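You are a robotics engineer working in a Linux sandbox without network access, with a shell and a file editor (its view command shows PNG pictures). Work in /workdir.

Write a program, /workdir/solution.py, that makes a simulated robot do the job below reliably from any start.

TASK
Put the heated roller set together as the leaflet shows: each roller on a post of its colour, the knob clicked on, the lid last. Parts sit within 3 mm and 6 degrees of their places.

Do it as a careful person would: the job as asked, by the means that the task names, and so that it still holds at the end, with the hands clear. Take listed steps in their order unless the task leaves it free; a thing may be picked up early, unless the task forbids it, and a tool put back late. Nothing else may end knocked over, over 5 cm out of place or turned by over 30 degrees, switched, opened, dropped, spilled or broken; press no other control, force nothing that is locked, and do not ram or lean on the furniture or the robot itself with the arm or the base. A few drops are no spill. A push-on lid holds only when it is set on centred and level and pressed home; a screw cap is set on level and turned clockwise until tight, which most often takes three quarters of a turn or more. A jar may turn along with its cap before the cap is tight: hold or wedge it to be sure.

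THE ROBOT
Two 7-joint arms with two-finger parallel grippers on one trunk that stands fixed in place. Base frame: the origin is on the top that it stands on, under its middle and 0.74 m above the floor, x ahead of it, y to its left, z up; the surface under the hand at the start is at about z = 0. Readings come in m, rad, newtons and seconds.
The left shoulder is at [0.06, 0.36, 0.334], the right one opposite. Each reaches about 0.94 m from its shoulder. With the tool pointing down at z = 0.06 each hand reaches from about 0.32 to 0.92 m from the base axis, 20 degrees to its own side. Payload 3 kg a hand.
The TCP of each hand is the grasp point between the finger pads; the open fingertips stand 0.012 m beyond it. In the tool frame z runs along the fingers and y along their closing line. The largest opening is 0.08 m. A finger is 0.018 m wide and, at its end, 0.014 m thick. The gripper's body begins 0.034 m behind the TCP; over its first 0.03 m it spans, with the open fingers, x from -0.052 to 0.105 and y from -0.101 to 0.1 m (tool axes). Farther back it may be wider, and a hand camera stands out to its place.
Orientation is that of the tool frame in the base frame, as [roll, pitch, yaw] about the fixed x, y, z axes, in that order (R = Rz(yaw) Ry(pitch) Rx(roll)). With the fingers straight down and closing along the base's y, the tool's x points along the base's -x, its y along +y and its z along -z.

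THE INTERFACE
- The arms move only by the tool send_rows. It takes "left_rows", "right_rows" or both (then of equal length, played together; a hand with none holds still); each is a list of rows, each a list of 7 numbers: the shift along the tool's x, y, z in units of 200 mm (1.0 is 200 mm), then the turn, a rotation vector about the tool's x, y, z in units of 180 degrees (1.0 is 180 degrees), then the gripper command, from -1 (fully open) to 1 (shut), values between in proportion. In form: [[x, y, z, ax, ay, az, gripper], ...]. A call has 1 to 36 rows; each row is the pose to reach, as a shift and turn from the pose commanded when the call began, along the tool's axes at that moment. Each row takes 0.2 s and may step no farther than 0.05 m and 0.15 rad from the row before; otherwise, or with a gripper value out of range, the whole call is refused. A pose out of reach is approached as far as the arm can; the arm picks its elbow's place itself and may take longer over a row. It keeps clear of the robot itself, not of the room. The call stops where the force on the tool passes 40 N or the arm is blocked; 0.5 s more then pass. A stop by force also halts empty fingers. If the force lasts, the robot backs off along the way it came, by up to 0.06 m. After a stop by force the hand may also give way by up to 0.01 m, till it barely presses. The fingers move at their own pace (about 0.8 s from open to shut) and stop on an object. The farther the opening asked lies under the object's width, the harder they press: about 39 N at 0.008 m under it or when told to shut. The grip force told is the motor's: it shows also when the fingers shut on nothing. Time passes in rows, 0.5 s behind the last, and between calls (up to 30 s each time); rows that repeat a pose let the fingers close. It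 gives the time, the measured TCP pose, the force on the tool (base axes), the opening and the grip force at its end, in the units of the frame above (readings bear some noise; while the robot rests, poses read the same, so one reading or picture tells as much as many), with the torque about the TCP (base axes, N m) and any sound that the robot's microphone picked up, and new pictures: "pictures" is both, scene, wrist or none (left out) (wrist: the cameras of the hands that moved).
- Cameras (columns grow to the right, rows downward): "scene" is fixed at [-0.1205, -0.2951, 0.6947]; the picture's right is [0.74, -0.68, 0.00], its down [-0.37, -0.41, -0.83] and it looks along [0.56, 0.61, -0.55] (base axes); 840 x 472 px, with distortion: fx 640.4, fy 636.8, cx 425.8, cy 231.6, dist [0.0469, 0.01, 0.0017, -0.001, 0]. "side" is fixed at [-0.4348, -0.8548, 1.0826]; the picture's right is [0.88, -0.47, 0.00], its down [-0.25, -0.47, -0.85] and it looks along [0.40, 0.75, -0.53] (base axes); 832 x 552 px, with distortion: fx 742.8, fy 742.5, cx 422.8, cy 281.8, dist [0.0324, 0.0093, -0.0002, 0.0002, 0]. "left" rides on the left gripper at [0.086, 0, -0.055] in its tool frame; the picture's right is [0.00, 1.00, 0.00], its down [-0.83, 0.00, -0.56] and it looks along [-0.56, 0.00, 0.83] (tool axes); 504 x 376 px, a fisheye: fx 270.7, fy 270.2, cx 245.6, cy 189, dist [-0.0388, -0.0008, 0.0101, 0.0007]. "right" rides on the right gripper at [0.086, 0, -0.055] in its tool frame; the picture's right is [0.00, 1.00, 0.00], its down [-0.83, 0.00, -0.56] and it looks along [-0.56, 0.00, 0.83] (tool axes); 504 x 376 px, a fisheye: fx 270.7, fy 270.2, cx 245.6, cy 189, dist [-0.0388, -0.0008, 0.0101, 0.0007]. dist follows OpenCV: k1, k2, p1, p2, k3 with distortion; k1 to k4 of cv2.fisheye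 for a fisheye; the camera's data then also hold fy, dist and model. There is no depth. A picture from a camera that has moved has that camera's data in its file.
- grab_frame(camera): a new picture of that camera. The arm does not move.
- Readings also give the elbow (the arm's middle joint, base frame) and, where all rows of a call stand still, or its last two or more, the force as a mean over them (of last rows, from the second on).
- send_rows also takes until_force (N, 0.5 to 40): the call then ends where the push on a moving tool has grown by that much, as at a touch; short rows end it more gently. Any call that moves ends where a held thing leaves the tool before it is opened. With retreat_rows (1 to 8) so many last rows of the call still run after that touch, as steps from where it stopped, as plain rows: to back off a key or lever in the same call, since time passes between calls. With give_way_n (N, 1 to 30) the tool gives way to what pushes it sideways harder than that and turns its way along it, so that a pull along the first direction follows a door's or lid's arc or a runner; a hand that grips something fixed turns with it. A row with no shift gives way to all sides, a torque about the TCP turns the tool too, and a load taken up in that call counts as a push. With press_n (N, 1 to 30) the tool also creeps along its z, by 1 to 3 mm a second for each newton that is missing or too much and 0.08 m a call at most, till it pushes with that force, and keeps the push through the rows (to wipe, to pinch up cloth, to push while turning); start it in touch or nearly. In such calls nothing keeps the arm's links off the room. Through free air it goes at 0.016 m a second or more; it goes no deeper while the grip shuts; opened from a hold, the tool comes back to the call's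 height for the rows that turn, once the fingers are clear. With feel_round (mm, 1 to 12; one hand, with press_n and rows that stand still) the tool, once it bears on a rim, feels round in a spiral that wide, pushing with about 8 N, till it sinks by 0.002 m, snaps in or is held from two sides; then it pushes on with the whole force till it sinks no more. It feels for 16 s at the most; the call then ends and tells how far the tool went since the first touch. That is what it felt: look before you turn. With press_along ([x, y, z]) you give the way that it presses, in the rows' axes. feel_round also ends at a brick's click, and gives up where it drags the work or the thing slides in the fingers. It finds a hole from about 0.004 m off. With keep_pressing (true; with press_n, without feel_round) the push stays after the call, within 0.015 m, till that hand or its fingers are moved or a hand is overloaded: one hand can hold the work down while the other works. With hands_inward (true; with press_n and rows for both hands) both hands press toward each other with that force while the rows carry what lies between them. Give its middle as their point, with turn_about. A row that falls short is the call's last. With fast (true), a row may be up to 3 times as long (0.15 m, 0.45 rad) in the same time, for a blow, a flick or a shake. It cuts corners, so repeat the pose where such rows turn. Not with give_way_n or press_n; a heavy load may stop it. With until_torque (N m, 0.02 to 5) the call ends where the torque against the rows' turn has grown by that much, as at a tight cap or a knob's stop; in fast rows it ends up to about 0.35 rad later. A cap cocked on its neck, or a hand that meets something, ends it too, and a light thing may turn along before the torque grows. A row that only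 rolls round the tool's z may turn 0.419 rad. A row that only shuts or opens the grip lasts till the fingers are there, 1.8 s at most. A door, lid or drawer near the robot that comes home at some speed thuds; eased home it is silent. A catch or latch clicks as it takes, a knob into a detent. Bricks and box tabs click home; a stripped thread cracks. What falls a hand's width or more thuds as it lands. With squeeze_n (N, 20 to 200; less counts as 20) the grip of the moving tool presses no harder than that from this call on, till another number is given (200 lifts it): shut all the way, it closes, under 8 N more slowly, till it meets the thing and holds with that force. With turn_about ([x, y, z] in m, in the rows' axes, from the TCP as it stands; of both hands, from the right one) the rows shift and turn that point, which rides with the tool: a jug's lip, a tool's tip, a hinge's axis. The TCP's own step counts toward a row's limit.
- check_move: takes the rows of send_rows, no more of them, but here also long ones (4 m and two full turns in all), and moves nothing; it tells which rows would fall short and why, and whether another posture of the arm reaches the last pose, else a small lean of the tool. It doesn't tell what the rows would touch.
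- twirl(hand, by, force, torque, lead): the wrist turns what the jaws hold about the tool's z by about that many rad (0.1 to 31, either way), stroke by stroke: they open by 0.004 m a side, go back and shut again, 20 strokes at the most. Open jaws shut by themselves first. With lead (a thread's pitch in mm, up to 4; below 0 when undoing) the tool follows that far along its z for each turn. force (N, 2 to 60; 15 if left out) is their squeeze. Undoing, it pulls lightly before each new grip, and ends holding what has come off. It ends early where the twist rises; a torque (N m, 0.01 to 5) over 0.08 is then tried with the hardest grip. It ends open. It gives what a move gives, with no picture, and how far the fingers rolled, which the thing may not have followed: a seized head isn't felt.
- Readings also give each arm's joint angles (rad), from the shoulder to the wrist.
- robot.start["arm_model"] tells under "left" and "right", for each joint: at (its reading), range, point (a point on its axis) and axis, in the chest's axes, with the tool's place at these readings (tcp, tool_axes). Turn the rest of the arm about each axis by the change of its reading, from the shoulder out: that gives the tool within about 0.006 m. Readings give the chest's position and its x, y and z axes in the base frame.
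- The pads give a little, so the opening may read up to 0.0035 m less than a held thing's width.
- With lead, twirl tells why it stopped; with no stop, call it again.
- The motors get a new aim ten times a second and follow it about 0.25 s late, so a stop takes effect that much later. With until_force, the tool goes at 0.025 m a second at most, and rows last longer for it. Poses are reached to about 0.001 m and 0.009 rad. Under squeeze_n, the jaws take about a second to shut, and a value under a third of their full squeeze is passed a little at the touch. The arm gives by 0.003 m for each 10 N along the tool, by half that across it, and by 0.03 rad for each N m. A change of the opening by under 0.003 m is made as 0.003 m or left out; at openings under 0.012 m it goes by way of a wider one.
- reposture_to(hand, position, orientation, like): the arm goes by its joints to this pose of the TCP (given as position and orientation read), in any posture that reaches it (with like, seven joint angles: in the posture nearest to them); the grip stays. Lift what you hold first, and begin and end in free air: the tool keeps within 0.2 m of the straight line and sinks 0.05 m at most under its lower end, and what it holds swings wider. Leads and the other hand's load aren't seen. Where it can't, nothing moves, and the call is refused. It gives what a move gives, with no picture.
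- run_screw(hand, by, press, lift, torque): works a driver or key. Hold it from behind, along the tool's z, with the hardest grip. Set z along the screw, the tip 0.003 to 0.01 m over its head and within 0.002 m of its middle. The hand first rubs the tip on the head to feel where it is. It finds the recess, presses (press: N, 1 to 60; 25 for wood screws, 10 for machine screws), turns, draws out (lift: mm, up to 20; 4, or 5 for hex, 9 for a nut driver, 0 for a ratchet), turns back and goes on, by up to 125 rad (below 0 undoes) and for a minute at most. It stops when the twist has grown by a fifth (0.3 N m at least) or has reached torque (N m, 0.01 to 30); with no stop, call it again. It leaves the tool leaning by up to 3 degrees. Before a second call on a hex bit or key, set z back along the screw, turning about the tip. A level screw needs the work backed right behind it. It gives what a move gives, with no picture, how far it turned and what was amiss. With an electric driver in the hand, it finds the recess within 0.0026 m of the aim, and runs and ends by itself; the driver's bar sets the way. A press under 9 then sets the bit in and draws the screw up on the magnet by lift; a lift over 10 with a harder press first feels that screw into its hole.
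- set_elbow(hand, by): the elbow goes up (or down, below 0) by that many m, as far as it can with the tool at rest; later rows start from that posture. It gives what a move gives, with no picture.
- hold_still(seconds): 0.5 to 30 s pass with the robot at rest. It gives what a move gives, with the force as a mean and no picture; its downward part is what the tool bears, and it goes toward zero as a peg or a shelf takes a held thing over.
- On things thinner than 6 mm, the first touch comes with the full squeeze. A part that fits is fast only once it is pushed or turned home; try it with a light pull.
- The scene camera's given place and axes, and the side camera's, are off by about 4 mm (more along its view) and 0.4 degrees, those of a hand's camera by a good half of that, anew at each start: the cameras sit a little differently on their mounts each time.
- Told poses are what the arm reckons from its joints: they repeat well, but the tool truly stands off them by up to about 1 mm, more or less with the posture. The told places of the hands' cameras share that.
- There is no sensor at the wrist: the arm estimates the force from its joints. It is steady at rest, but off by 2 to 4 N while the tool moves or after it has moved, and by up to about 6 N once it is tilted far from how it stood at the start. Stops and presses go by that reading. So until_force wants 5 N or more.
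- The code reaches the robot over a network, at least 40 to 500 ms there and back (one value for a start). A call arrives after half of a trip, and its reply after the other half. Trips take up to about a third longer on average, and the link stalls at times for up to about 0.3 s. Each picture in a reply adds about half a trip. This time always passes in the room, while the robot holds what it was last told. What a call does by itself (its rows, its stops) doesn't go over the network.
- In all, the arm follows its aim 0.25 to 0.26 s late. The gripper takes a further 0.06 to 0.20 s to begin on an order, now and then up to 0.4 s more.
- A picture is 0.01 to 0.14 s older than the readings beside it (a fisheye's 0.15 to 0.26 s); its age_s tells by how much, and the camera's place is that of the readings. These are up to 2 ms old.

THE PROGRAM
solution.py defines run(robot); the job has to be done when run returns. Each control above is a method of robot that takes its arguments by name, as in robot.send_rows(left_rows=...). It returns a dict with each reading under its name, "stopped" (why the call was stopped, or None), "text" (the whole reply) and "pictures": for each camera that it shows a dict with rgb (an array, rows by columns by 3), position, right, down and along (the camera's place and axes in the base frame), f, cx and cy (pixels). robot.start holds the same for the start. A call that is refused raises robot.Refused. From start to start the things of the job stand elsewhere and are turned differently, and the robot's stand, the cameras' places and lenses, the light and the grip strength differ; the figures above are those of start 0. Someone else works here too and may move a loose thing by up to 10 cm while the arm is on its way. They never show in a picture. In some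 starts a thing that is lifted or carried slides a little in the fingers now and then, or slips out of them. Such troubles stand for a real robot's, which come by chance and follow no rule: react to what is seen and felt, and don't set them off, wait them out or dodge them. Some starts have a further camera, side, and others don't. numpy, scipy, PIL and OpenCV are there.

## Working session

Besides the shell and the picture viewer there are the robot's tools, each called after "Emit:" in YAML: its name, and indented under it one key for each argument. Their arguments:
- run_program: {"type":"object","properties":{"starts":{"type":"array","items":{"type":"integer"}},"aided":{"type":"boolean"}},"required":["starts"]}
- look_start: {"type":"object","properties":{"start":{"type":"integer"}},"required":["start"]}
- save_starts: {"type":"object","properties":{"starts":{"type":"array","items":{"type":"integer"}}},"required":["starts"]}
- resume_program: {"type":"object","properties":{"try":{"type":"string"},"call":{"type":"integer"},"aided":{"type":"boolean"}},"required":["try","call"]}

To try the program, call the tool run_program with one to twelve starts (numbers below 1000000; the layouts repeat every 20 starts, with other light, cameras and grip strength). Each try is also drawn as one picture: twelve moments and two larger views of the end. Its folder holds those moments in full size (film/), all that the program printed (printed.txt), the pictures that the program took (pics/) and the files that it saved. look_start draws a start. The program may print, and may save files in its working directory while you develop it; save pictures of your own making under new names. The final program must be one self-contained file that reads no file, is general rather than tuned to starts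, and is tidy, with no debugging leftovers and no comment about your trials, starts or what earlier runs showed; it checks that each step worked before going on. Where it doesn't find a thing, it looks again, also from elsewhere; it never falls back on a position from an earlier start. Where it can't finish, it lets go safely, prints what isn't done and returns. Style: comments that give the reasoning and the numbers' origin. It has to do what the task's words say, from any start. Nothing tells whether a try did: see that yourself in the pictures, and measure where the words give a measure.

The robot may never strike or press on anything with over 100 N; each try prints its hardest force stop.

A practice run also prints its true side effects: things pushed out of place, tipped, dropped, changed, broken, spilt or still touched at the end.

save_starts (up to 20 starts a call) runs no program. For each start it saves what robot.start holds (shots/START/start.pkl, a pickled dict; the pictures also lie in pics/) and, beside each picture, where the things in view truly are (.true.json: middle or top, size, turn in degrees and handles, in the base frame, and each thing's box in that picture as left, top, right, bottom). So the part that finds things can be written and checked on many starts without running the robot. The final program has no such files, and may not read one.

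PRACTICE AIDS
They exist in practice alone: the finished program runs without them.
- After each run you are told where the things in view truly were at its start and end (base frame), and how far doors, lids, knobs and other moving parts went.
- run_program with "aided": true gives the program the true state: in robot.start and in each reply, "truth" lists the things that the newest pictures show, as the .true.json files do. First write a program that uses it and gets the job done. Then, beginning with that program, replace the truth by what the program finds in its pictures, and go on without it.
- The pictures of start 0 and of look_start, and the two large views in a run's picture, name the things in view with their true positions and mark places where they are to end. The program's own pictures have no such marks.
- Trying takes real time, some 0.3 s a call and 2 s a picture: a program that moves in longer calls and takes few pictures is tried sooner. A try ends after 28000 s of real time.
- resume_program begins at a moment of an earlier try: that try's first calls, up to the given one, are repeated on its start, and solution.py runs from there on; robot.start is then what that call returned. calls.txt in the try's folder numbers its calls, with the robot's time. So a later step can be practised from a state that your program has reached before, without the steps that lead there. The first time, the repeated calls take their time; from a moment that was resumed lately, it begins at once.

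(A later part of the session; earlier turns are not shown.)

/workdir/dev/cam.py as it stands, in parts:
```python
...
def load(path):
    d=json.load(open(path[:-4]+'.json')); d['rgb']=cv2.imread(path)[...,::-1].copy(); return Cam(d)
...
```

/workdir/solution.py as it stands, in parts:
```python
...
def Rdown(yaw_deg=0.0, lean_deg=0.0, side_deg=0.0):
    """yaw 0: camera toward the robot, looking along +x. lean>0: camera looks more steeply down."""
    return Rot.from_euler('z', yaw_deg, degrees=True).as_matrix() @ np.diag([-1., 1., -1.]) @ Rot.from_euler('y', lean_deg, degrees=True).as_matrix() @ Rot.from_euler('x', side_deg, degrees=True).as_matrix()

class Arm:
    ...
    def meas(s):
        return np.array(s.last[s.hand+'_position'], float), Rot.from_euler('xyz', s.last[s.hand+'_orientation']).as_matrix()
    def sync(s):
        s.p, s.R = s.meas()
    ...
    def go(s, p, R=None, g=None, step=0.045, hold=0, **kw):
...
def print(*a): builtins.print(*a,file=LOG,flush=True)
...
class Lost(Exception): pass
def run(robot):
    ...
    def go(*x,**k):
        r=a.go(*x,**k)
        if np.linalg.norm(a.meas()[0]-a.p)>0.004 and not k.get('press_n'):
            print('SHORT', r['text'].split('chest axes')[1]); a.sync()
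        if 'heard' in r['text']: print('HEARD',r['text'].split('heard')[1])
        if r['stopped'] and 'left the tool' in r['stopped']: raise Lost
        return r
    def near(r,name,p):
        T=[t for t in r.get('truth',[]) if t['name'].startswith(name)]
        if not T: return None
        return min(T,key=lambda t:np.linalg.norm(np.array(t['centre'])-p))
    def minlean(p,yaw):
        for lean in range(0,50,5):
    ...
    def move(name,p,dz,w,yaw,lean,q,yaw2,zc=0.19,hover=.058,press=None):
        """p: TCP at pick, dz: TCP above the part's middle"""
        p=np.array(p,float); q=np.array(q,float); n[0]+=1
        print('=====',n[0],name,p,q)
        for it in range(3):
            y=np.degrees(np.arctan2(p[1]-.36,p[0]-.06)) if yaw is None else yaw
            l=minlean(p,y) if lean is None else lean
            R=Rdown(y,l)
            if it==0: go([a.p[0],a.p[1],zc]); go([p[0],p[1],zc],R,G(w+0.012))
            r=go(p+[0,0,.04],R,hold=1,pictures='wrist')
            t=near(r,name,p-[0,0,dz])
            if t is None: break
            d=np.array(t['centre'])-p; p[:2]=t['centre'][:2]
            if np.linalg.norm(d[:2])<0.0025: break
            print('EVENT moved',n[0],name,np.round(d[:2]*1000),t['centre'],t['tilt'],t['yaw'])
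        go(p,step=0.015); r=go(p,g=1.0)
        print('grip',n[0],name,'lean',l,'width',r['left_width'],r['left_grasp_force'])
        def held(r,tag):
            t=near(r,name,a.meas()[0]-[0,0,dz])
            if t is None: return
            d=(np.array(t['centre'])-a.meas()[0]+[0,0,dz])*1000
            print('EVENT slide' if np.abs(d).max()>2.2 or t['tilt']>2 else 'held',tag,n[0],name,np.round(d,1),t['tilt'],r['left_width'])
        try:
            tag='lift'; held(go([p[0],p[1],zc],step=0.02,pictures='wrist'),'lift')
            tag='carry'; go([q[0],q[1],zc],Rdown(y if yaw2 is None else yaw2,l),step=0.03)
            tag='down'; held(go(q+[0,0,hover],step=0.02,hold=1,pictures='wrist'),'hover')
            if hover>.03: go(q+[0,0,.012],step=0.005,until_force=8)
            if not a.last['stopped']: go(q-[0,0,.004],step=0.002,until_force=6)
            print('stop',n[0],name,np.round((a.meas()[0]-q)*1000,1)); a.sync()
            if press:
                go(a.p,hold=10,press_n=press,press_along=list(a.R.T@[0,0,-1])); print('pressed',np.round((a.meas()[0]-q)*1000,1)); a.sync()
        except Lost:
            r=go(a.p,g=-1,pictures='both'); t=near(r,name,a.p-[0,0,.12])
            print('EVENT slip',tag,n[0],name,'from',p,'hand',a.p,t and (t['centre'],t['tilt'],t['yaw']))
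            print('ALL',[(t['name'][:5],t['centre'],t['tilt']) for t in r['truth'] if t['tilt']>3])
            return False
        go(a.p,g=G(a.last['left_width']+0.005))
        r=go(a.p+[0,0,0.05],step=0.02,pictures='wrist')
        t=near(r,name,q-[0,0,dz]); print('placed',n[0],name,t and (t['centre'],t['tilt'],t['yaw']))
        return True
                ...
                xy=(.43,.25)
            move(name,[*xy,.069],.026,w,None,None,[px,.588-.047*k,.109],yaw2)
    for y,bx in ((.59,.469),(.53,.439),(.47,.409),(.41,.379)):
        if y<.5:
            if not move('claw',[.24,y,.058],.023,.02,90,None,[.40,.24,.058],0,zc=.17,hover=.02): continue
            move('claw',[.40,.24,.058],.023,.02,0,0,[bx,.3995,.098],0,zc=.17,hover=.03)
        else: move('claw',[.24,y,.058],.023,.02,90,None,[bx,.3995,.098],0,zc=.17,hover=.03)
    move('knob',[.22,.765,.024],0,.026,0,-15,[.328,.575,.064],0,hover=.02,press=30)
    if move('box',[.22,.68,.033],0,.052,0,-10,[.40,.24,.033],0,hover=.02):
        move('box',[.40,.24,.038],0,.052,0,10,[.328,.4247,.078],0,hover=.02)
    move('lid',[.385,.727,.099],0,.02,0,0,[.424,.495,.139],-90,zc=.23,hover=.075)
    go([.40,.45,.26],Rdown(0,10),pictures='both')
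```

```bash
cd /workdir; grep -A60 '===== 16' runs/009_start21/log.txt | grep -E '^(go|held|stop|placed|left_ft|left_cont)' | cut -c1-200 | sed 's/q \[[^]]*\]//' | tail -12;  grep -A60 '===== 15' runs/009_start20/log.txt | grep -E '^(go|held|stop|placed|left_ft|left_cont)' | cut -c1-200 | sed 's/q \[[^]]*\]//' | head -20 | tail -11; python3 - <<'E'
import pickle,numpy as np
s=pickle.load(open('shots/1/start.pkl','rb')); m=s['arm_model']['left']
print(m.keys(), m['tcp'], m['tool_axes'])
for i in range(20):
    s=pickle.load(open(f'shots/{i}/start.pkl','rb')); print(i,s['left_position'],s['left_joint angles'],s['right_position'],len(s['pictures']))
E
```

```text
go [0.24 0.47 0.17] err [ 0.  -0.7 -1.3] [-0.57 -0.07  0.16] F [-0.3, -0.4, 1.2] w 0.0323  None
go [0.24  0.47  0.098] err [-0.2 -1.8 -1.2] [-0.74 -0.07 -0.07] F [0.2, 0.2, 3.0] w 0.0323  None
go [0.24  0.47  0.058] err [ 0.1 -1.1 -1. ] [-0.79 -0.07 -0.07] F [-1.1, 0.4, 2.4] w 0.0323  None
go [0.24  0.47  0.058] err [ 0.1 -1.4 -1.4] [-0.74 -0.07 -0.07] F [-1.3, 0.5, 2.3] w 0.0191  None
go [0.24 0.47 0.17] err [-0.2  0.  -1.2] [-0.79 -0.07 -0.07] F [-1.2, -0.5, 0.0] w 0.0191  None
held lift 17 claw [0.2 1.  1.2] 0 0.0191
go [0.4  0.24 0.17] err [ 0.3 -0.9  1.6] [-0.51 -0.01  0.11] F [0.0, 1.9, -0.1] w 0.0191  None
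go [0.4   0.24  0.078] err [ 0.  -0.7  0.9] [-0.64 -0.12  0.04] F [-1.1, 1.0, 0.3] w 0.0191  None
held hover 17 claw [ 2.  -1.3  1.1] 1 0.0191
go [0.4   0.24  0.054] err [-0.1 -1.1  2.8] [-0.6  -0.01  0.12] F [-1.2, 1.5, 2.7] w 0.0191  stopped in row 12 (left hand): the force on the tool c
left_contact_force: [-1.2, 1.5, 2.7]
left_ft_torque: [-0.11, -0.27, 0.33]
held hover 15 claw [-0.7 -0.3 -0.4] 1 0.0182
go [0.469  0.3995 0.094 ] err [ 0.2  0.8 20.3] [-0.09  0.08  0.11] F [-0.1, 0.4, 0.3] w 0.0182  stopped in row 10 (left hand): the force on the to
left_contact_force: [-0.1, 0.4, 0.3]
left_ft_torque: [-0.01, -0.01, -0.07]
stopped in row 10 (left hand): the force on the tool changed by as much as was asked; the commanded pose now lies on the row's line, as far along as the tool got
stop 15 claw [ 0.2  0.8 16.3]
go [0.4692 0.4003 0.1143] err [-0.5 -1.   0. ] [0. 0. 0.] F [-0.4, -0.2, 0.1] w 0.0232  None
go [0.4692 0.4003 0.1643] err [-0.4 -1.1  0.6] [0. 0. 0.] F [-0.4, 0.2, -0.8] w 0.0232  None
placed 15 claw ([0.469, 0.4, 0.075], 0, 180.0)
go [0.4692 0.4003 0.17  ] err [-0.5 -1.2 -0.2] [0. 0. 0.] F [-0.3, -0.7, -1.5] w 0.0232  None
go [0.24 0.53 0.17] err [ 0.2 -0.1  0.5] [-0.32  0.03 -0.14] F [0.5, -0.3, 0.5] w 0.0323  None
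dict_keys(['at', 'range', 'point', 'axis', 'slides', 'tcp', 'tool_axes']) [0.0687, 0.7799, -0.056] [[-1.0, -0.0001, 0.0001], [-0.0001, 1.0, 0.0005], [-0.0001, 0.0005, -1.0]]
0 [0.0689, 0.7796, 0.3143] [-1.536, -0.367, -0.014, 2.506, -0.007, 1.002, -1.545] [0.5793, 0.0357, 0.3341] 4
1 [0.0692, 0.7798, 0.2781] [-1.555, -0.316, 0.005, 2.56, 0.002, 0.897, -1.552] [0.5435, 0.0008, 0.2872] 4
2 [0.0689, 0.7799, 0.3393] [-1.518, -0.393, -0.03, 2.463, -0.012, 1.072, -1.539] [0.6233, 0.0012, 0.3034] 4
3 [0.4405, 0.507, 0.3412] [-0.37, -0.435, 0.0, 2.492, 0.0, 1.084, -0.37] [0.4847, 0.0158, 0.3718] 4
4 [0.0694, 0.7794, 0.3264] [-1.532, -0.38, -0.017, 2.485, -0.003, 1.037, -1.539] [0.4844, 0.0167, 0.3542] 4
5 [0.3169, 0.4293, 0.3438] [0.021, -0.997, -0.244, 2.822, -0.211, 1.309, -0.058] [0.4773, 0.0861, 0.2753] 4
6 [0.3536, 0.449, 0.3373] [-0.3, -0.796, 0.005, 2.756, 0.005, 1.18, -0.298] [0.5756, 0.0032, 0.3423] 4
7 [0.3541, 0.4693, 0.2731] [-0.037, -0.723, -0.335, 2.857, -0.262, 0.995, -0.147] [0.5213, 0.048, 0.332] 4
8 [0.3988, 0.422, 0.3767] [-0.145, -0.677, -0.03, 2.581, -0.021, 1.236, -0.164] [0.5577, 0.0585, 0.3234] 4
9 [0.4613, 0.4891, 0.3484] [-0.349, -0.398, 0.035, 2.443, 0.016, 1.093, -0.323] [0.5214, 0.069, 0.3464] 4
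10 [0.4386, 0.5087, 0.3686] [-0.286, -0.461, -0.079, 2.442, -0.038, 1.159, -0.342] [0.5582, 0.043, 0.3417] 4
11 [0.315, 0.438, 0.3269] [0.063, -1.005, -0.323, 2.857, -0.284, 1.276, -0.03] [0.5544, 0.0763, 0.3089] 4
12 [0.069, 0.7803, 0.2801] [-1.555, -0.318, 0.007, 2.555, 0.0, 0.904, -1.548] [0.4849, 0.0018, 0.2896] 4
13 [0.4211, 0.5234, 0.3488] [-0.391, -0.48, -0.031, 2.51, -0.016, 1.112, -0.412] [0.5869, 0.0534, 0.3529] 4
14 [0.0691, 0.7795, 0.3762] [-1.539, -0.422, -0.009, 2.391, -0.003, 1.173, -1.546] [0.5213, -0.0001, 0.2843] 4
15 [0.0688, 0.7799, 0.2821] [-1.463, -0.323, -0.087, 2.553, -0.035, 0.909, -1.524] [0.4845, 0.032, 0.3253] 4
16 [0.0687, 0.7796, 0.3478] [-1.587, -0.401, 0.033, 2.445, 0.012, 1.098, -1.562] [0.4852, 0.0016, 0.3738] 4
17 [0.3585, 0.4243, 0.2927] [0.079, -0.782, -0.293, 2.843, -0.232, 1.07, -0.021] [0.5385, 0.0854, 0.3134] 4
18 [0.0688, 0.7798, 0.3582] [-1.501, -0.41, -0.045, 2.428, -0.019, 1.124, -1.532] [0.6295, 0.0062, 0.3669] 4
19 [0.4705, 0.517, 0.3762] [-0.323, -0.36, -0.038, 2.335, -0.016, 1.168, -0.354] [0.5861, 0.0953, 0.2757] 4
```

```bash
cd /workdir; python3 - <<'E'
s=open('solution.py').read()
s=s.replace("""        print('=====',n[0],name,p,q)
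""","""        print('=====',n[0],name,p,q)
        J=a.last['left_joint angles']
        if abs(J[2])>0.9 or abs(J[4])>0.9 or name in('knob','box','lid'):
            go([a.p[0],a.p[1],.2]); go([.40,.45,.24],Rdown(15))
            t0=a.last['clock']; J=a.last['left_joint angles']
            a.last=robot.reposture_to(hand='left',position=[.40,.45,.24],orientation=list(Rot.from_matrix(Rdown(15)).as_euler('xyz')),like=[-.26,-.5,0,2.75,0,.85,0.]); a.sync()
            print('REPOSTURE',J,a.last['left_joint angles'],a.last['clock']-t0,a.p,a.last['stopped'])
""")
s=s.replace("""print('stop',n[0],name,np.round((a.meas()[0]-q)*1000,1)); a.sync()
""","""print('stop',n[0],name,np.round((a.meas()[0]-q)*1000,1)); a.sync()
            if a.p[2]-q[2]>.006 and a.p[2]-q[2]<.03:
                go([a.p[0],a.p[1],q[2]-.004],step=0.002,until_force=6); print('again',n[0],name,np.round((a.meas()[0]-q)*1000,1)); a.sync()
""")
s=s.replace("if hover>.03: go(","if hover>.031: go(").replace("[.22,.68,.033],0,.052,0,-10,[.40,.24,.033]","[.22,.68,.035],.01,.052,0,-10,[.40,.24,.035]").replace("[.40,.24,.038],0,.052,0,10,[.328,.4247,.078]","[.40,.24,.039],.014,.052,0,10,[.328,.4247,.079]").replace("'box'","'pin'")
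s=s.replace("if np.linalg.norm(d[:2])<0.0025: break","if np.linalg.norm(d[:2])<0.004: go(p+[0,0,.04]); break")
s=s.replace("        if not T: return None\n","        if not T: return None\n        if name not in('large','medium','small','claw'): print('TRUTH',T)\n")
s=s.replace("    go([.40,.45,.26],Rdown(0,10),pictures='both')","    r=go([.40,.45,.26],Rdown(0,10),pictures='both'); print('TRUTH',[t['name'] for t in r['truth']])")
open('solution.py','w').write(s)
E
cp solution.py dev/stat.py
```

```text
(no output)
```

Emit:
run_program:
  starts: [22,23,24,25,26,27]
  aided: true

```text
start 22: the program crashed; ended at 471 s after 288 calls; force stops 1, the hardest at 40 N; side effects: rs pins is still touched; picture: runs/010_start22/film.png
truly, at the start (base frame, m): large heated roller middle [0.225, 0.182, 0.043], turned -90.0 degrees; large heated roller middle [0.297, 0.251, 0.043], turned -90.0 degrees; large heated roller middle [0.441, 0.32, 0.043], turned -90.0 degrees; large heated roller middle [0.441, 0.182, 0.043], turned -90.0 degrees; medium heated roller middle [0.225, 0.32, 0.043], turned -90.0 degrees; medium heated roller middle [0.297, 0.182, 0.043], turned -90.0 degrees; medium heated roller middle [0.369, 0.251, 0.043], turned -90.0 degrees; medium heated roller middle [0.441, 0.251, 0.043], turned -90.0 degrees; small heated roller middle [0.225, 0.251, 0.043], turned -90.0 degrees; small heated roller middle [0.297, 0.32, 0.043], turned -90.0 degrees; small heated roller middle [0.369, 0.32, 0.043], turned -90.0 degrees; small heated roller middle [0.369, 0.182, 0.043], turned -90.0 degrees; claw clip middle [0.24, 0.59, 0.035], turned -90.0 degrees; claw clip middle [0.24, 0.53, 0.035], turned -90.0 degrees; claw clip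 middle [0.24, 0.47, 0.035], turned -90.0 degrees; claw clip middle [0.24, 0.41, 0.035], turned -90.0 degrees
truly, at the end (base frame, m): large heated roller middle [0.465, 0.447, 0.083], turned 5.0 degrees; large heated roller middle [0.465, 0.494, 0.083], turned -20.0 degrees; large heated roller middle [0.466, 0.588, 0.083], turned -39.0 degrees; large heated roller middle [0.466, 0.541, 0.083], turned -21.0 degrees; medium heated roller middle [0.422, 0.448, 0.083], turned -21.0 degrees; medium heated roller middle [0.422, 0.494, 0.083], turned -15.0 degrees; medium heated roller middle [0.422, 0.589, 0.083], turned -33.0 degrees; medium heated roller middle [0.422, 0.541, 0.083], turned -36.0 degrees; small heated roller middle [0.384, 0.447, 0.083], turned -59.0 degrees; small heated roller middle [0.384, 0.494, 0.083], turned -80.0 degrees; small heated roller middle [0.385, 0.588, 0.083], turned -82.0 degrees; small heated roller middle [0.383, 0.541, 0.083], turned -60.0 degrees; claw clip middle [0.47, 0.4, 0.075], turned 180.0 degrees; claw clip middle [0.439, 0.4, 0.075], turned 180.0 degrees; claw clip middle [0.41, 0.4, 0.075], turned 180.0 degrees; claw clip middle [0.379, 0.4, 0.075], turned -180.0 degrees
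Traceback (most recent call last):
  File "solution.py", line 132, in run
    if move('pin',[.22,.68,.035],.01,.052,0,-10,[.40,.24,.035],0,hover=.02):
       ~~~~^^^^^^^^^^^^^^^^^^^^^^^^^^^^^^^^^^^^^^^^^^^^^^^^^^^^^^^^^^^^^^^^
  File "solution.py", line 102, in move
    if not a.last['stopped']: go(q-[0,0,.004],step=0.002,until_force=6)
                              ~~^^^^^^^^^^^^^^^^^^^^^^^^^^^^^^^^^^^^^^^
  File "solution.py", line 53, in go
    r=a.go(*x,**k)
  File "solution.py", line 29, in go
    s.last = s.robot.send_rows(**{s.hand+'_rows': [[float(x) for x in r] for r in rows]}, **kw)
             ~~~~~~~~~~~~~~~~~^^^^^^^^^^^^^^^^^^^^^^^^^^^^^^^^^^^^^^^^^^^^^^^^^^^^^^^^^^^^^^^^^
Refused: the rows must be a list of 1 to 36 entries

start 23: the program crashed; ended at 516 s after 284 calls; force stops 2, the hardest at 88 N; side effects: rs pins is still touched; picture: runs/010_start23/film.png
truly, at the start (base frame, m): large heated roller middle [0.225, 0.182, 0.043], turned -90.0 degrees; large heated roller middle [0.297, 0.251, 0.043], turned -90.0 degrees; large heated roller middle [0.441, 0.32, 0.043], turned -90.0 degrees; large heated roller middle [0.441, 0.182, 0.043], turned -90.0 degrees; medium heated roller middle [0.225, 0.32, 0.043], turned -90.0 degrees; medium heated roller middle [0.297, 0.182, 0.043], turned -90.0 degrees; medium heated roller middle [0.369, 0.251, 0.043], turned -90.0 degrees; medium heated roller middle [0.441, 0.251, 0.043], turned -90.0 degrees; small heated roller middle [0.225, 0.251, 0.043], turned -90.0 degrees; small heated roller middle [0.297, 0.32, 0.043], turned -90.0 degrees; small heated roller middle [0.369, 0.32, 0.043], turned -90.0 degrees; small heated roller middle [0.369, 0.182, 0.043],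 turned -90.0 degrees; claw clip middle [0.24, 0.59, 0.035], turned -90.0 degrees; claw clip middle [0.24, 0.53, 0.035], turned -90.0 degrees; claw clip middle [0.24, 0.47, 0.035], turned -90.0 degrees; claw clip middle [0.24, 0.41, 0.035], turned -90.0 degrees
truly, at the end (base frame, m): large heated roller middle [0.466, 0.448, 0.083], turned 2.0 degrees; large heated roller middle [0.465, 0.495, 0.083], turned -21.0 degrees; large heated roller middle [0.465, 0.588, 0.083], turned -39.0 degrees; large heated roller middle [0.465, 0.542, 0.083], turned -20.0 degrees; medium heated roller middle [0.422, 0.448, 0.083], turned -21.0 degrees; medium heated roller middle [0.422, 0.494, 0.083], turned -15.0 degrees; medium heated roller middle [0.422, 0.588, 0.083], turned -33.0 degrees; medium heated roller middle [0.422, 0.541, 0.083], turned -34.0 degrees; small heated roller middle [0.384, 0.447, 0.083], turned -58.0 degrees; small heated roller middle [0.384, 0.494, 0.083], turned -80.0 degrees; small heated roller middle [0.383, 0.589, 0.083], turned -82.0 degrees; small heated roller middle [0.384, 0.541, 0.083], turned -60.0 degrees; claw clip middle [0.469, 0.401, 0.075], turned -180.0 degrees; claw clip middle [0.44, 0.4, 0.075], turned -180.0 degrees; claw clip middle [0.41, 0.4, 0.075], turned -180.0 degrees; claw clip middle [0.38, 0.4, 0.075], turned 180.0 degrees
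Traceback (most recent call last):
  File "solution.py", line 132, in run
    if move('pin',[.22,.68,.035],.01,.052,0,-10,[.40,.24,.035],0,hover=.02):
       ~~~~^^^^^^^^^^^^^^^^^^^^^^^^^^^^^^^^^^^^^^^^^^^^^^^^^^^^^^^^^^^^^^^^
  File "solution.py", line 102, in move
    if not a.last['stopped']: go(q-[0,0,.004],step=0.002,until_force=6)
                              ~~^^^^^^^^^^^^^^^^^^^^^^^^^^^^^^^^^^^^^^^
  File "solution.py", line 53, in go
    r=a.go(*x,**k)
  File "solution.py", line 29, in go
    s.last = s.robot.send_rows(**{s.hand+'_rows': [[float(x) for x in r] for r in rows]}, **kw)
             ~~~~~~~~~~~~~~~~~^^^^^^^^^^^^^^^^^^^^^^^^^^^^^^^^^^^^^^^^^^^^^^^^^^^^^^^^^^^^^^^^^
Refused: the rows must be a list of 1 to 36 entries

start 24: the program crashed; ended at 508 s after 289 calls; force stops 1, the hardest at 40 N; side effects: rs pins is still touched; picture: runs/010_start24/film.png
truly, at the start (base frame, m): large heated roller middle [0.225, 0.182, 0.043], turned -90.0 degrees; large heated roller middle [0.297, 0.251, 0.043], turned -90.0 degrees; large heated roller middle [0.441, 0.32, 0.043], turned -90.0 degrees; large heated roller middle [0.441, 0.182, 0.043], turned -90.0 degrees; medium heated roller middle [0.225, 0.32, 0.043], turned -90.0 degrees; medium heated roller middle [0.297, 0.182, 0.043], turned -90.0 degrees; medium heated roller middle [0.369, 0.251, 0.043], turned -90.0 degrees; medium heated roller middle [0.441, 0.251, 0.043], turned -90.0 degrees; small heated roller middle [0.225, 0.251, 0.043], turned -90.0 degrees; small heated roller middle [0.297, 0.32, 0.043], turned -90.0 degrees; small heated roller middle [0.369, 0.32, 0.043], turned -90.0 degrees; small heated roller middle [0.369, 0.182, 0.043],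 turned -90.0 degrees; claw clip middle [0.24, 0.59, 0.035], turned -90.0 degrees; claw clip middle [0.24, 0.53, 0.035], turned -90.0 degrees; claw clip middle [0.24, 0.47, 0.035], turned -90.0 degrees; claw clip middle [0.24, 0.41, 0.035], turned -90.0 degrees
truly, at the end (base frame, m): large heated roller middle [0.466, 0.448, 0.083], turned 1.0 degrees; large heated roller middle [0.465, 0.495, 0.083], turned -21.0 degrees; large heated roller middle [0.465, 0.589, 0.083], turned -38.0 degrees; large heated roller middle [0.465, 0.541, 0.083], turned -21.0 degrees; medium heated roller middle [0.422, 0.448, 0.083], turned -19.0 degrees; medium heated roller middle [0.422, 0.494, 0.083], turned -16.0 degrees; medium heated roller middle [0.422, 0.589, 0.083], turned -34.0 degrees; medium heated roller middle [0.422, 0.542, 0.083], turned -34.0 degrees; small heated roller middle [0.385, 0.447, 0.083], turned -59.0 degrees; small heated roller middle [0.384, 0.495, 0.083], turned -81.0 degrees; small heated roller middle [0.383, 0.588, 0.083], turned -82.0 degrees; small heated roller middle [0.384, 0.541, 0.083], turned -60.0 degrees; claw clip middle [0.47, 0.4, 0.075], turned -180.0 degrees; claw clip middle [0.439, 0.4, 0.075], turned -180.0 degrees; claw clip middle [0.409, 0.4, 0.075], turned -180.0 degrees; claw clip middle [0.379, 0.4, 0.075], turned -180.0 degrees
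Traceback (most recent call last):
  File "solution.py", line 132, in run
    if move('pin',[.22,.68,.035],.01,.052,0,-10,[.40,.24,.035],0,hover=.02):
       ~~~~^^^^^^^^^^^^^^^^^^^^^^^^^^^^^^^^^^^^^^^^^^^^^^^^^^^^^^^^^^^^^^^^
  File "solution.py", line 102, in move
    if not a.last['stopped']: go(q-[0,0,.004],step=0.002,until_force=6)
                              ~~^^^^^^^^^^^^^^^^^^^^^^^^^^^^^^^^^^^^^^^
  File "solution.py", line 53, in go
    r=a.go(*x,**k)
  File "solution.py", line 29, in go
    s.last = s.robot.send_rows(**{s.hand+'_rows': [[float(x) for x in r] for r in rows]}, **kw)
             ~~~~~~~~~~~~~~~~~^^^^^^^^^^^^^^^^^^^^^^^^^^^^^^^^^^^^^^^^^^^^^^^^^^^^^^^^^^^^^^^^^
Refused: the rows must be a list of 1 to 36 entries

start 25: the program crashed; ended at 457 s after 285 calls; force stops 0; side effects: rs pins is still touched; picture: runs/010_start25/film.png
truly, at the start (base frame, m): large heated roller middle [0.225, 0.182, 0.043], turned -90.0 degrees; large heated roller middle [0.297, 0.251, 0.043], turned -90.0 degrees; large heated roller middle [0.441, 0.32, 0.043], turned -90.0 degrees; large heated roller middle [0.441, 0.182, 0.043], turned -90.0 degrees; medium heated roller middle [0.225, 0.32, 0.043], turned -90.0 degrees; medium heated roller middle [0.297, 0.182, 0.043], turned -90.0 degrees; medium heated roller middle [0.369, 0.251, 0.043], turned -90.0 degrees; medium heated roller middle [0.441, 0.251, 0.043], turned -90.0 degrees; small heated roller middle [0.225, 0.251, 0.043], turned -90.0 degrees; small heated roller middle [0.297, 0.32, 0.043], turned -90.0 degrees; small heated roller middle [0.369, 0.32, 0.043], turned -90.0 degrees; small heated roller middle [0.369, 0.182, 0.043], turned -90.0 degrees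; claw clip middle [0.24, 0.59, 0.035], turned -90.0 degrees; claw clip middle [0.24, 0.53, 0.035], turned -90.0 degrees; claw clip middle [0.24, 0.47, 0.035], turned -90.0 degrees; claw clip middle [0.24, 0.41, 0.035], turned -90.0 degrees
truly, at the end (base frame, m): large heated roller middle [0.466, 0.448, 0.083], turned 2.0 degrees; large heated roller middle [0.465, 0.494, 0.083], turned -24.0 degrees; large heated roller middle [0.465, 0.588, 0.083], turned -35.0 degrees; medium heated roller middle [0.422, 0.447, 0.083], turned -21.0 degrees; medium heated roller middle [0.422, 0.494, 0.083], turned -15.0 degrees; medium heated roller middle [0.422, 0.588, 0.083], turned -33.0 degrees; medium heated roller middle [0.423, 0.542, 0.083], turned -35.0 degrees; small heated roller middle [0.384, 0.447, 0.083], turned -59.0 degrees; small heated roller middle [0.384, 0.495, 0.083], turned -81.0 degrees; small heated roller middle [0.384, 0.588, 0.083], turned -82.0 degrees; small heated roller middle [0.385, 0.541, 0.083], turned -60.0 degrees; claw clip middle [0.469, 0.4, 0.075], turned -180.0 degrees; claw clip middle [0.439, 0.4, 0.075], turned 180.0 degrees; claw clip middle [0.41, 0.4, 0.075], turned 180.0 degrees; claw clip middle [0.38, 0.4, 0.075], turned -179.0 degrees; pin tin middle [0.288, 0.522, 0.18], turned -90.0 degrees
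Traceback (most recent call last):
  File "solution.py", line 132, in run
    if move('pin',[.22,.68,.035],.01,.052,0,-10,[.40,.24,.035],0,hover=.02):
       ~~~~^^^^^^^^^^^^^^^^^^^^^^^^^^^^^^^^^^^^^^^^^^^^^^^^^^^^^^^^^^^^^^^^
  File "solution.py", line 102, in move
    if not a.last['stopped']: go(q-[0,0,.004],step=0.002,until_force=6)
                              ~~^^^^^^^^^^^^^^^^^^^^^^^^^^^^^^^^^^^^^^^
  File "solution.py", line 53, in go
    r=a.go(*x,**k)
  File "solution.py", line 29, in go
    s.last = s.robot.send_rows(**{s.hand+'_rows': [[float(x) for x in r] for r in rows]}, **kw)
             ~~~~~~~~~~~~~~~~~^^^^^^^^^^^^^^^^^^^^^^^^^^^^^^^^^^^^^^^^^^^^^^^^^^^^^^^^^^^^^^^^^
Refused: the rows must be a list of 1 to 36 entries

start 26: the program crashed; ended at 499 s after 289 calls; force stops 3, the hardest at 48 N; side effects: rs pins is still touched; picture: runs/010_start26/film.png
truly, at the start (base frame, m): large heated roller middle [0.225, 0.182, 0.043], turned -90.0 degrees; large heated roller middle [0.297, 0.251, 0.043], turned -90.0 degrees; large heated roller middle [0.441, 0.32, 0.043], turned -90.0 degrees; large heated roller middle [0.441, 0.182, 0.043], turned -90.0 degrees; medium heated roller middle [0.225, 0.32, 0.043], turned -90.0 degrees; medium heated roller middle [0.297, 0.182, 0.043], turned -90.0 degrees; medium heated roller middle [0.369, 0.251, 0.043], turned -90.0 degrees; medium heated roller middle [0.441, 0.251, 0.043], turned -90.0 degrees; small heated roller middle [0.225, 0.251, 0.043], turned -90.0 degrees; small heated roller middle [0.297, 0.32, 0.043], turned -90.0 degrees; small heated roller middle [0.369, 0.32, 0.043], turned -90.0 degrees; small heated roller middle [0.369, 0.182, 0.043],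 turned -90.0 degrees; claw clip middle [0.24, 0.59, 0.035], turned -90.0 degrees; claw clip middle [0.24, 0.53, 0.035], turned -90.0 degrees; claw clip middle [0.24, 0.47, 0.035], turned -90.0 degrees; claw clip middle [0.24, 0.41, 0.035], turned -90.0 degrees
truly, at the end (base frame, m): large heated roller middle [0.465, 0.448, 0.083], turned 4.0 degrees; large heated roller middle [0.465, 0.494, 0.083], turned -21.0 degrees; large heated roller middle [0.465, 0.588, 0.083], turned -39.0 degrees; large heated roller middle [0.465, 0.542, 0.083], turned -20.0 degrees; medium heated roller middle [0.422, 0.447, 0.083], turned -21.0 degrees; medium heated roller middle [0.422, 0.494, 0.083], turned -15.0 degrees; medium heated roller middle [0.422, 0.588, 0.083], turned -34.0 degrees; medium heated roller middle [0.422, 0.542, 0.083], turned -36.0 degrees; small heated roller middle [0.384, 0.447, 0.083], turned -60.0 degrees; small heated roller middle [0.384, 0.494, 0.083], turned -79.0 degrees; small heated roller middle [0.384, 0.588, 0.083], turned -83.0 degrees; small heated roller middle [0.383, 0.542, 0.083], turned -61.0 degrees; claw clip middle [0.47, 0.4, 0.075], turned -180.0 degrees; claw clip middle [0.439, 0.4, 0.075], turned -180.0 degrees; claw clip middle [0.41, 0.4, 0.075], turned -180.0 degrees; claw clip middle [0.379, 0.4, 0.075], turned -180.0 degrees
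Traceback (most recent call last):
  File "solution.py", line 132, in run
    if move('pin',[.22,.68,.035],.01,.052,0,-10,[.40,.24,.035],0,hover=.02):
       ~~~~^^^^^^^^^^^^^^^^^^^^^^^^^^^^^^^^^^^^^^^^^^^^^^^^^^^^^^^^^^^^^^^^
  File "solution.py", line 102, in move
    if not a.last['stopped']: go(q-[0,0,.004],step=0.002,until_force=6)
                              ~~^^^^^^^^^^^^^^^^^^^^^^^^^^^^^^^^^^^^^^^
  File "solution.py", line 53, in go
    r=a.go(*x,**k)
  File "solution.py", line 29, in go
    s.last = s.robot.send_rows(**{s.hand+'_rows': [[float(x) for x in r] for r in rows]}, **kw)
             ~~~~~~~~~~~~~~~~~^^^^^^^^^^^^^^^^^^^^^^^^^^^^^^^^^^^^^^^^^^^^^^^^^^^^^^^^^^^^^^^^^
Refused: the rows must be a list of 1 to 36 entries

start 27: the program crashed; ended at 505 s after 289 calls; force stops 1, the hardest at 66 N; side effects: rs pins is still touched; picture: runs/010_start27/film.png
truly, at the start (base frame, m): large heated roller middle [0.225, 0.182, 0.043], turned -90.0 degrees; large heated roller middle [0.297, 0.251, 0.043], turned -90.0 degrees; large heated roller middle [0.441, 0.32, 0.043], turned -90.0 degrees; large heated roller middle [0.441, 0.182, 0.043], turned -90.0 degrees; medium heated roller middle [0.225, 0.32, 0.043], turned -90.0 degrees; medium heated roller middle [0.297, 0.182, 0.043], turned -90.0 degrees; medium heated roller middle [0.369, 0.251, 0.043], turned -90.0 degrees; medium heated roller middle [0.441, 0.251, 0.043], turned -90.0 degrees; small heated roller middle [0.225, 0.251, 0.043], turned -90.0 degrees; small heated roller middle [0.297, 0.32, 0.043], turned -90.0 degrees; small heated roller middle [0.369, 0.32, 0.043], turned -90.0 degrees; small heated roller middle [0.369, 0.182, 0.043],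 turned -90.0 degrees; claw clip middle [0.24, 0.59, 0.035], turned -90.0 degrees; claw clip middle [0.24, 0.53, 0.035], turned -90.0 degrees; claw clip middle [0.24, 0.47, 0.035], turned -90.0 degrees; claw clip middle [0.24, 0.41, 0.035], turned -90.0 degrees
truly, at the end (base frame, m): large heated roller middle [0.465, 0.448, 0.083], turned 2.0 degrees; large heated roller middle [0.465, 0.494, 0.083], turned -28.0 degrees; large heated roller middle [0.464, 0.588, 0.083], turned -29.0 degrees; large heated roller middle [0.465, 0.542, 0.083], turned -20.0 degrees; medium heated roller middle [0.423, 0.447, 0.083], turned -21.0 degrees; medium heated roller middle [0.422, 0.494, 0.083], turned -15.0 degrees; medium heated roller middle [0.422, 0.589, 0.083], turned -33.0 degrees; medium heated roller middle [0.422, 0.541, 0.083], turned -35.0 degrees; small heated roller middle [0.383, 0.447, 0.083], turned -59.0 degrees; small heated roller middle [0.384, 0.494, 0.083], turned -75.0 degrees; small heated roller middle [0.383, 0.588, 0.083], turned -82.0 degrees; small heated roller middle [0.384, 0.542, 0.083], turned -61.0 degrees; claw clip middle [0.469, 0.4, 0.075], turned -180.0 degrees; claw clip middle [0.439, 0.4, 0.075], turned -180.0 degrees; claw clip middle [0.403, 0.247, 0.024], turned -179.0 degrees; claw clip middle [0.433, 0.199, 0.025], turned 17.0 degrees
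Traceback (most recent call last):
  File "solution.py", line 132, in run
    if move('pin',[.22,.68,.035],.01,.052,0,-10,[.40,.24,.035],0,hover=.02):
       ~~~~^^^^^^^^^^^^^^^^^^^^^^^^^^^^^^^^^^^^^^^^^^^^^^^^^^^^^^^^^^^^^^^^
  File "solution.py", line 102, in move
    if not a.last['stopped']: go(q-[0,0,.004],step=0.002,until_force=6)
                              ~~^^^^^^^^^^^^^^^^^^^^^^^^^^^^^^^^^^^^^^^
  File "solution.py", line 53, in go
    r=a.go(*x,**k)
  File "solution.py", line 29, in go
    s.last = s.robot.send_rows(**{s.hand+'_rows': [[float(x) for x in r] for r in rows]}, **kw)
             ~~~~~~~~~~~~~~~~~^^^^^^^^^^^^^^^^^^^^^^^^^^^^^^^^^^^^^^^^^^^^^^^^^^^^^^^^^^^^^^^^^
Refused: the rows must be a list of 1 to 36 entries
```

```bash
cd /workdir; for s in 22 23 24 25 26 27; do echo "== $s"; grep -E '^(=====|EVENT|ALL|SHORT|HEARD|again|pressed|go.*passed its limit|stops so far)' runs/010_start$s/log.txt | awk '/^=====/{h=$2" "$3; next} /^stops so far/{if($0==l)next; l=$0} {print h": "$0}' | sed 's/q \[[^]]*\]//; s/stopped in row/row/' | cut -c1-190 | awk '/SHORT/{c++; if(c>1)next}1'; done; grep -h TRUTH runs/010_start25/log.txt | head -2 | cut -c1-400
```

```text
== 22
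16 claw: again 16 claw [ 0.   0.6 15.9]
18 claw: EVENT moved 18 claw [ 3. -3.] [0.403, 0.237, 0.035] 0 -180.0
20 claw: again 20 claw [0.3 0.7 0.2]
21 knob: go [0.22  0.765 0.024] err [-1.1  0.5  2.5] [0.31 0.1  0.29] F [-0.4, 0.3, 0.4] w 0.0381  row 3 (left hand): the force on the tool passed its limit at 40 N (the readings are from af
21 knob: stops so far: 1, the hardest at 40 N
21 knob: again 21 knob [-0.3  0.2  3.8]
21 knob: HEARD : snap
21 knob: pressed [-0.4  0.   2.3]
21 knob: SHORT : [[1.0, 0.0, 0.0], [0.0, 1.0, 0.0], [0.0, 0.0, 1.0]]
== 23
6 medium: EVENT slide lift 6 medium [0.  0.7 3.5] 0 0.0289
6 medium: EVENT slide hover 6 medium [-0.1 -0.5  3.3] 0 0.0289
21 knob: go [0.22  0.765 0.024] err [ 0.1 -0.5  2.3] [-0.09 -0.13 -0.06] F [-0.8, -1.4, 0.8] w 0.0382  row 3 (left hand): the force on the tool passed its limit at 59 N (the readings are fro
21 knob: stops so far: 1, the hardest at 59 N
21 knob: go [0.3278 0.5754 0.0673] err [ 0.2  0.2 -0.1] [ 0.12  0.23 -0.08] F [-0.5, -0.7, 7.1] w 0.0254  row 3 (left hand): the force on the tool passed its limit at 88 N (the readings are 
21 knob: stops so far: 2, the hardest at 88 N
21 knob: pressed [0.  0.6 3.2]
21 knob: HEARD : snap
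22 pin: SHORT : [[1.0, 0.0, 0.0], [0.0, 1.0, 0.0], [0.0, 0.0, 1.0]]
== 24
16 claw: again 16 claw [0.8 0.1 1.5]
17 claw: EVENT slide hover 17 claw [ 0.6 -1.5 -0.5] 3 0.0184
18 claw: again 18 claw [-0.1  0.8  0. ]
21 knob: go [0.22  0.765 0.024] err [ 0.8 -1.   2.3] [ 0.09 -0.47  0.12] F [-0.4, -0.6, 1.3] w 0.0381  row 3 (left hand): the force on the tool passed its limit at 40 N (the readings are fro
21 knob: stops so far: 1, the hardest at 40 N
21 knob: HEARD : snap
21 knob: pressed [ 0.4 -0.1  2.1]
21 knob: SHORT : [[1.0, 0.0, 0.0], [0.0, 1.0, 0.0], [0.0, 0.0, 1.0]]
== 25
15 claw: EVENT slide hover 15 claw [ 0.4 -0.4 -2.8] 1 0.018
20 claw: again 20 claw [ 0.2 -0.4 12.3]
21 knob: pressed [-0.9  0.2  2.1]
21 knob: SHORT : [[1.0, 0.0001, 0.0], [-0.0001, 1.0, 0.0], [0.0, 0.0, 1.0]]
== 26
20 claw: again 20 claw [ 0.9  0.8 -1.2]
21 knob: go [0.22  0.765 0.024] err [-1.5 -1.6  3.1] [-0.25 -0.01  0.25] F [0.5, -1.2, -0.6] w 0.0384  row 3 (left hand): the force on the tool passed its limit at 41 N (the readings are fro
21 knob: stops so far: 1, the hardest at 41 N
21 knob: go [0.3281 0.5753 0.0669] err [-0.2 -0.1  0.2] [ 0.4   0.11 -0.01] F [0.3, -0.6, -0.3] w 0.0252  row 3 (left hand): the force on the tool passed its limit at 48 N (the readings are 
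21 knob: stops so far: 2, the hardest at 48 N
21 knob: pressed [-0.1  0.2  3.1]
21 knob: go [0.3279 0.5752 0.0671] err [-0.5 -0.1 -1.2] [-0.   -0.   -0.11] F [-0.6, -1.0, 1.9] w 0.03  row 1 (left hand): the force on the tool passed its limit at 44 N (the readings are fr
21 knob: stops so far: 3, the hardest at 48 N
22 pin: SHORT : [[1.0, 0.0, 0.0], [0.0, 1.0, 0.0], [0.0, 0.0, 1.0]]
== 27
1 large: EVENT moved 1 large [-40. -32.] [0.401, 0.288, 0.043] 0 -89.0
15 claw: again 15 claw [-0.2  0.2  0.4]
18 claw: HEARD : thud
18 claw: EVENT slip carry 18 claw from [0.401 0.239 0.058] hand [0.4055 0.3302 0.1695] ([0.439, 0.4, 0.075], 0, -180.0)
18 claw: ALL [('claw ', [0.403, 0.246, 0.024], 96)]
19 claw: again 19 claw [ 1.  -0.7 22.6]
20 claw: EVENT moved 20 claw [3. 7.] [0.403, 0.247, 0.024] 96 -179.0
20 claw: EVENT slide lift 20 claw [   1.     0.4 -122.8] 96 0.0
20 claw: EVENT slide hover 20 claw [ 60.7   0.1 -29.3] 0 0.0
21 knob: go [0.22  0.765 0.024] err [ 0.3 -0.3  2.3] [ 0.03  0.1  -0.08] F [-0.8, 1.3, -0.5] w 0.038  row 3 (left hand): the force on the tool passed its limit at 66 N (the readings are from
21 knob: stops so far: 1, the hardest at 66 N
21 knob: HEARD : snap
21 knob: pressed [0.3 0.  2.2]
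21 knob: SHORT : [[1.0, 0.0001, 0.0], [-0.0001, 1.0, 0.0], [0.0, 0.0, 1.0]]
```

```bash
cd /workdir; grep -A200 '===== 21' runs/010_start25/log.txt | grep -E '^(=====|go|grip|stop |REPOS|placed)' | cut -c1-215 | sed 's/F \[[^]]*\]//'; grep -h REPOS runs/010_start2[2-4]/log.txt | cut -c1-200
```

```text
===== 21 knob [0.22  0.765 0.024] [0.328 0.575 0.064]
go [0.3792 0.3991 0.2   ] err [-0.6 -0.2  0.6] [ 0.   -0.17 -0.  ]  w 0.023 q [-0.209, -0.489, 0.106, 2.939, 0.075, 0.688, -0.171] None
go [0.4  0.45 0.24] err [0.2 0.8 0. ] [-0.2  -0.05 -0.01]  w 0.023 q [-0.33, -0.473, 0.073, 2.806, 0.052, 0.808, -0.038] None
REPOSTURE [-0.33, -0.473, 0.073, 2.806, 0.052, 0.808, -0.038] [-0.302, -0.475, 0.047, 2.81, 0.03, 0.805, -0.023] 0.8000000000000114 [0.3998 0.4501 0.2396] None
go [0.3998 0.4501 0.19  ] err [ 0.5 -0.6  0. ] [-0.14  0.08 -0.  ]  w 0.023 q [-0.302, -0.344, 0.051, 2.857, 0.03, 0.628, -0.021] None
go [0.22  0.765 0.19 ] err [-0.8  0.1  0.2] [-0.37  0.16 -0.01]  w 0.0382 q [-0.354, -0.182, -0.911, 2.649, 0.206, 0.541, -1.438] None
go [0.22  0.765 0.064] err [-0.8 -0.9  0.6] [-0.2   0.22  0.15]  w 0.0382 q [-0.443, 0.361, -0.686, 2.534, 1.19, 0.492, -2.197] None
go [0.22  0.765 0.024] err [-0.8 -0.3  2.3] [0.03 0.16 0.1 ]  w 0.0382 q [-0.517, 0.489, -0.593, 2.473, 1.368, 0.497, -2.34] None
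go [0.22  0.765 0.024] err [-1.  -0.5  2.3] [0.03 0.16 0.21]  w 0.0252 q [-0.517, 0.489, -0.593, 2.475, 1.37, 0.497, -2.34] None
grip 21 knob lean -15 width 0.0252 37.8
go [0.22  0.765 0.19 ] err [-0.6 -0.7 -0.1] [0.03 0.16 0.1 ]  w 0.0252 q [-0.396, -0.178, -0.867, 2.655, 0.218, 0.532, -1.443] None
go [0.328 0.575 0.19 ] err [-0.2 -0.9 -0.3] [0.03 0.16 0.21]  w 0.0252 q [-0.415, -0.461, -0.358, 3.012, 0.051, 0.374, -0.798] None
go [0.328 0.575 0.084] err [-0.4 -0.4  0.1] [-0.09  0.1   0.07]  w 0.0252 q [1.155, -0.215, -1.782, 2.95, 0.696, -0.08, -1.353] None
go [0.328 0.575 0.06 ] err [-0.5  0.   9.9] [-0.2   0.1   0.04]  w 0.0252 q [1.339, -0.281, -1.986, 2.939, 0.663, -0.147, -1.353] stopped in row 10 (left hand): the force on the tool changed by as
stop 21 knob [-0.5  0.   5.9]
go [0.3275 0.575  0.0699] err [-0.4  0.2 -3.8] [0.22 0.29 0.06]  w 0.0252 q [1.396, -0.293, -2.042, 2.934, 0.661, -0.162, -1.351] None
go [0.3271 0.5752 0.0661] err [0.2 0.1 0.1] [0. 0. 0.]  w 0.0302 q [1.395, -0.291, -2.04, 2.934, 0.66, -0.162, -1.351] None
go [0.3271 0.5752 0.1161] err [-0.3 -0.1 -7.2] [-0.22 -0.46  0.06]  w 0.0302 q [0.36, -0.126, -0.948, 2.955, 0.822, 0.063, -1.408] None
placed 21 knob None
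===== 22 pin [0.22  0.68  0.035] [0.4   0.24  0.035]
go [0.3268 0.5751 0.2   ] err [ 0.2 -0.9  0.3] [0.29 0.17 0.08]  w 0.0302 q [-0.496, -0.492, -0.26, 3.007, 0.126, 0.419, -0.843] None
go [0.4  0.45 0.24] err [ 1.6 -0.9 -0.5] [0.42 0.35 0.1 ]  w 0.0302 q [-0.45, -0.475, 0.213, 2.801, 0.122, 0.813, -0.08] None
REPOSTURE [-0.45, -0.475, 0.213, 2.801, 0.122, 0.813, -0.08] [-0.298, -0.473, 0.045, 2.805, 0.024, 0.813, -0.014] 1.0 [0.4    0.4498 0.2403] None
go [0.4    0.4498 0.19  ] err [ 0.6  0.4 -0.4] [-0.34 -0.33  0.12]  w 0.0302 q [-0.298, -0.34, 0.044, 2.855, 0.03, 0.627, -0.019] None
go [0.22 0.68 0.19] err [-0.8 -0.6 -1.9] [-0.37 -0.43 -0.04]  w 0.0641 q [-0.578, -0.417, -0.665, 2.887, -0.157, 0.538, -1.075] None
go [0.22  0.68  0.075] err [ 0.7 -0.8 -2.1] [-0.32 -0.2   0.04]  w 0.0641 q [-0.082, 0.197, -0.876, 2.775, 1.159, 0.325, -2.061] None
go [0.22  0.68  0.035] err [ 0.7 -0.9 -2.1] [-0.32 -0.2   0.15]  w 0.0641 q [-0.199, 0.391, -0.717, 2.686, 1.485, 0.393, -2.316] None
go [0.22  0.68  0.035] err [ 0.8 -1.  -2.1] [-0.2  -0.31  0.17]  w 0.0518 q [-0.199, 0.391, -0.717, 2.686, 1.489, 0.393, -2.318] None
grip 22 pin lean -10 width 0.0518 38.0
go [0.22 0.68 0.19] err [-0.7 -0.4 -1.2] [-0.2  -0.2   0.17]  w 0.0518 q [-0.557, -0.426, -0.691, 2.887, -0.192, 0.539, -1.045] None
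go [0.4  0.24 0.19] err [-114.5  285.4   -1. ] [-0.32 -0.2   0.15]  w 0.0518 q [-1.723, -1.723, 1.319, 3.033, 1.518, 1.758, -1.581] None
go [0.4   0.24  0.055] err [-111.9  281.6  132.6] [0.11 0.   0.02]  w 0.0518 q [-1.7, -1.723, 1.326, 3.037, 1.524, 1.752, -1.562] None
REPOSTURE [-1.014, -0.649, 0.805, 2.779, 0.571, 0.929, -0.431] [-0.3, -0.473, 0.047, 2.808, 0.028, 0.805, -0.021] 2.0 [0.4004 0.4499 0.2397] None
REPOSTURE [-0.333, -0.482, 0.082, 2.813, 0.052, 0.806, -0.033] [-0.304, -0.475, 0.049, 2.806, 0.035, 0.808, -0.024] 0.9000000000000341 [0.4    0.45   0.2402] None
REPOSTURE [-0.433, -0.48, 0.188, 2.806, 0.115, 0.813, -0.08] [-0.309, -0.473, 0.056, 2.808, 0.033, 0.808, -0.019] 1.0 [0.4002 0.4497 0.2398] None
REPOSTURE [-1.0, -0.639, 0.794, 2.777, 0.557, 0.927, -0.41] [-0.302, -0.475, 0.049, 2.812, 0.031, 0.801, -0.017] 2.1999999999999886 [0.4002 0.4495 0.2394] None
REPOSTURE [-0.337, -0.475, 0.086, 2.808, 0.051, 0.808, -0.033] [-0.309, -0.473, 0.054, 2.808, 0.03, 0.806, -0.019] 1.0 [0.3999 0.4499 0.2394] None
REPOSTURE [-0.394, -0.469, 0.152, 2.806, 0.089, 0.801, -0.056] [-0.3, -0.475, 0.047, 2.81, 0.03, 0.803, -0.017] 1.8999999999999773 [0.4002 0.4499 0.2396] None
REPOSTURE [-0.983, -0.63, 0.777, 2.784, 0.538, 0.909, -0.394] [-0.3, -0.471, 0.045, 2.806, 0.03, 0.808, -0.021] 2.0 [0.4002 0.4497 0.2396] None
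REPOSTURE [-0.993, -0.634, 0.78, 2.78, 0.553, 0.916, -0.421] [-0.3, -0.471, 0.045, 2.805, 0.028, 0.812, -0.021] 2.099999999999966 [0.4004 0.4498 0.2397] None
REPOSTURE [-0.33, -0.475, 0.077, 2.806, 0.052, 0.813, -0.038] [-0.309, -0.469, 0.054, 2.803, 0.033, 0.815, -0.026] 1.099999999999966 [0.4003 0.4502 0.2399] None
REPOSTURE [-0.422, -0.478, 0.176, 2.805, 0.106, 0.813, -0.073] [-0.314, -0.473, 0.059, 2.806, 0.037, 0.808, -0.026] 1.099999999999966 [0.4001 0.4501 0.24  ] None
```

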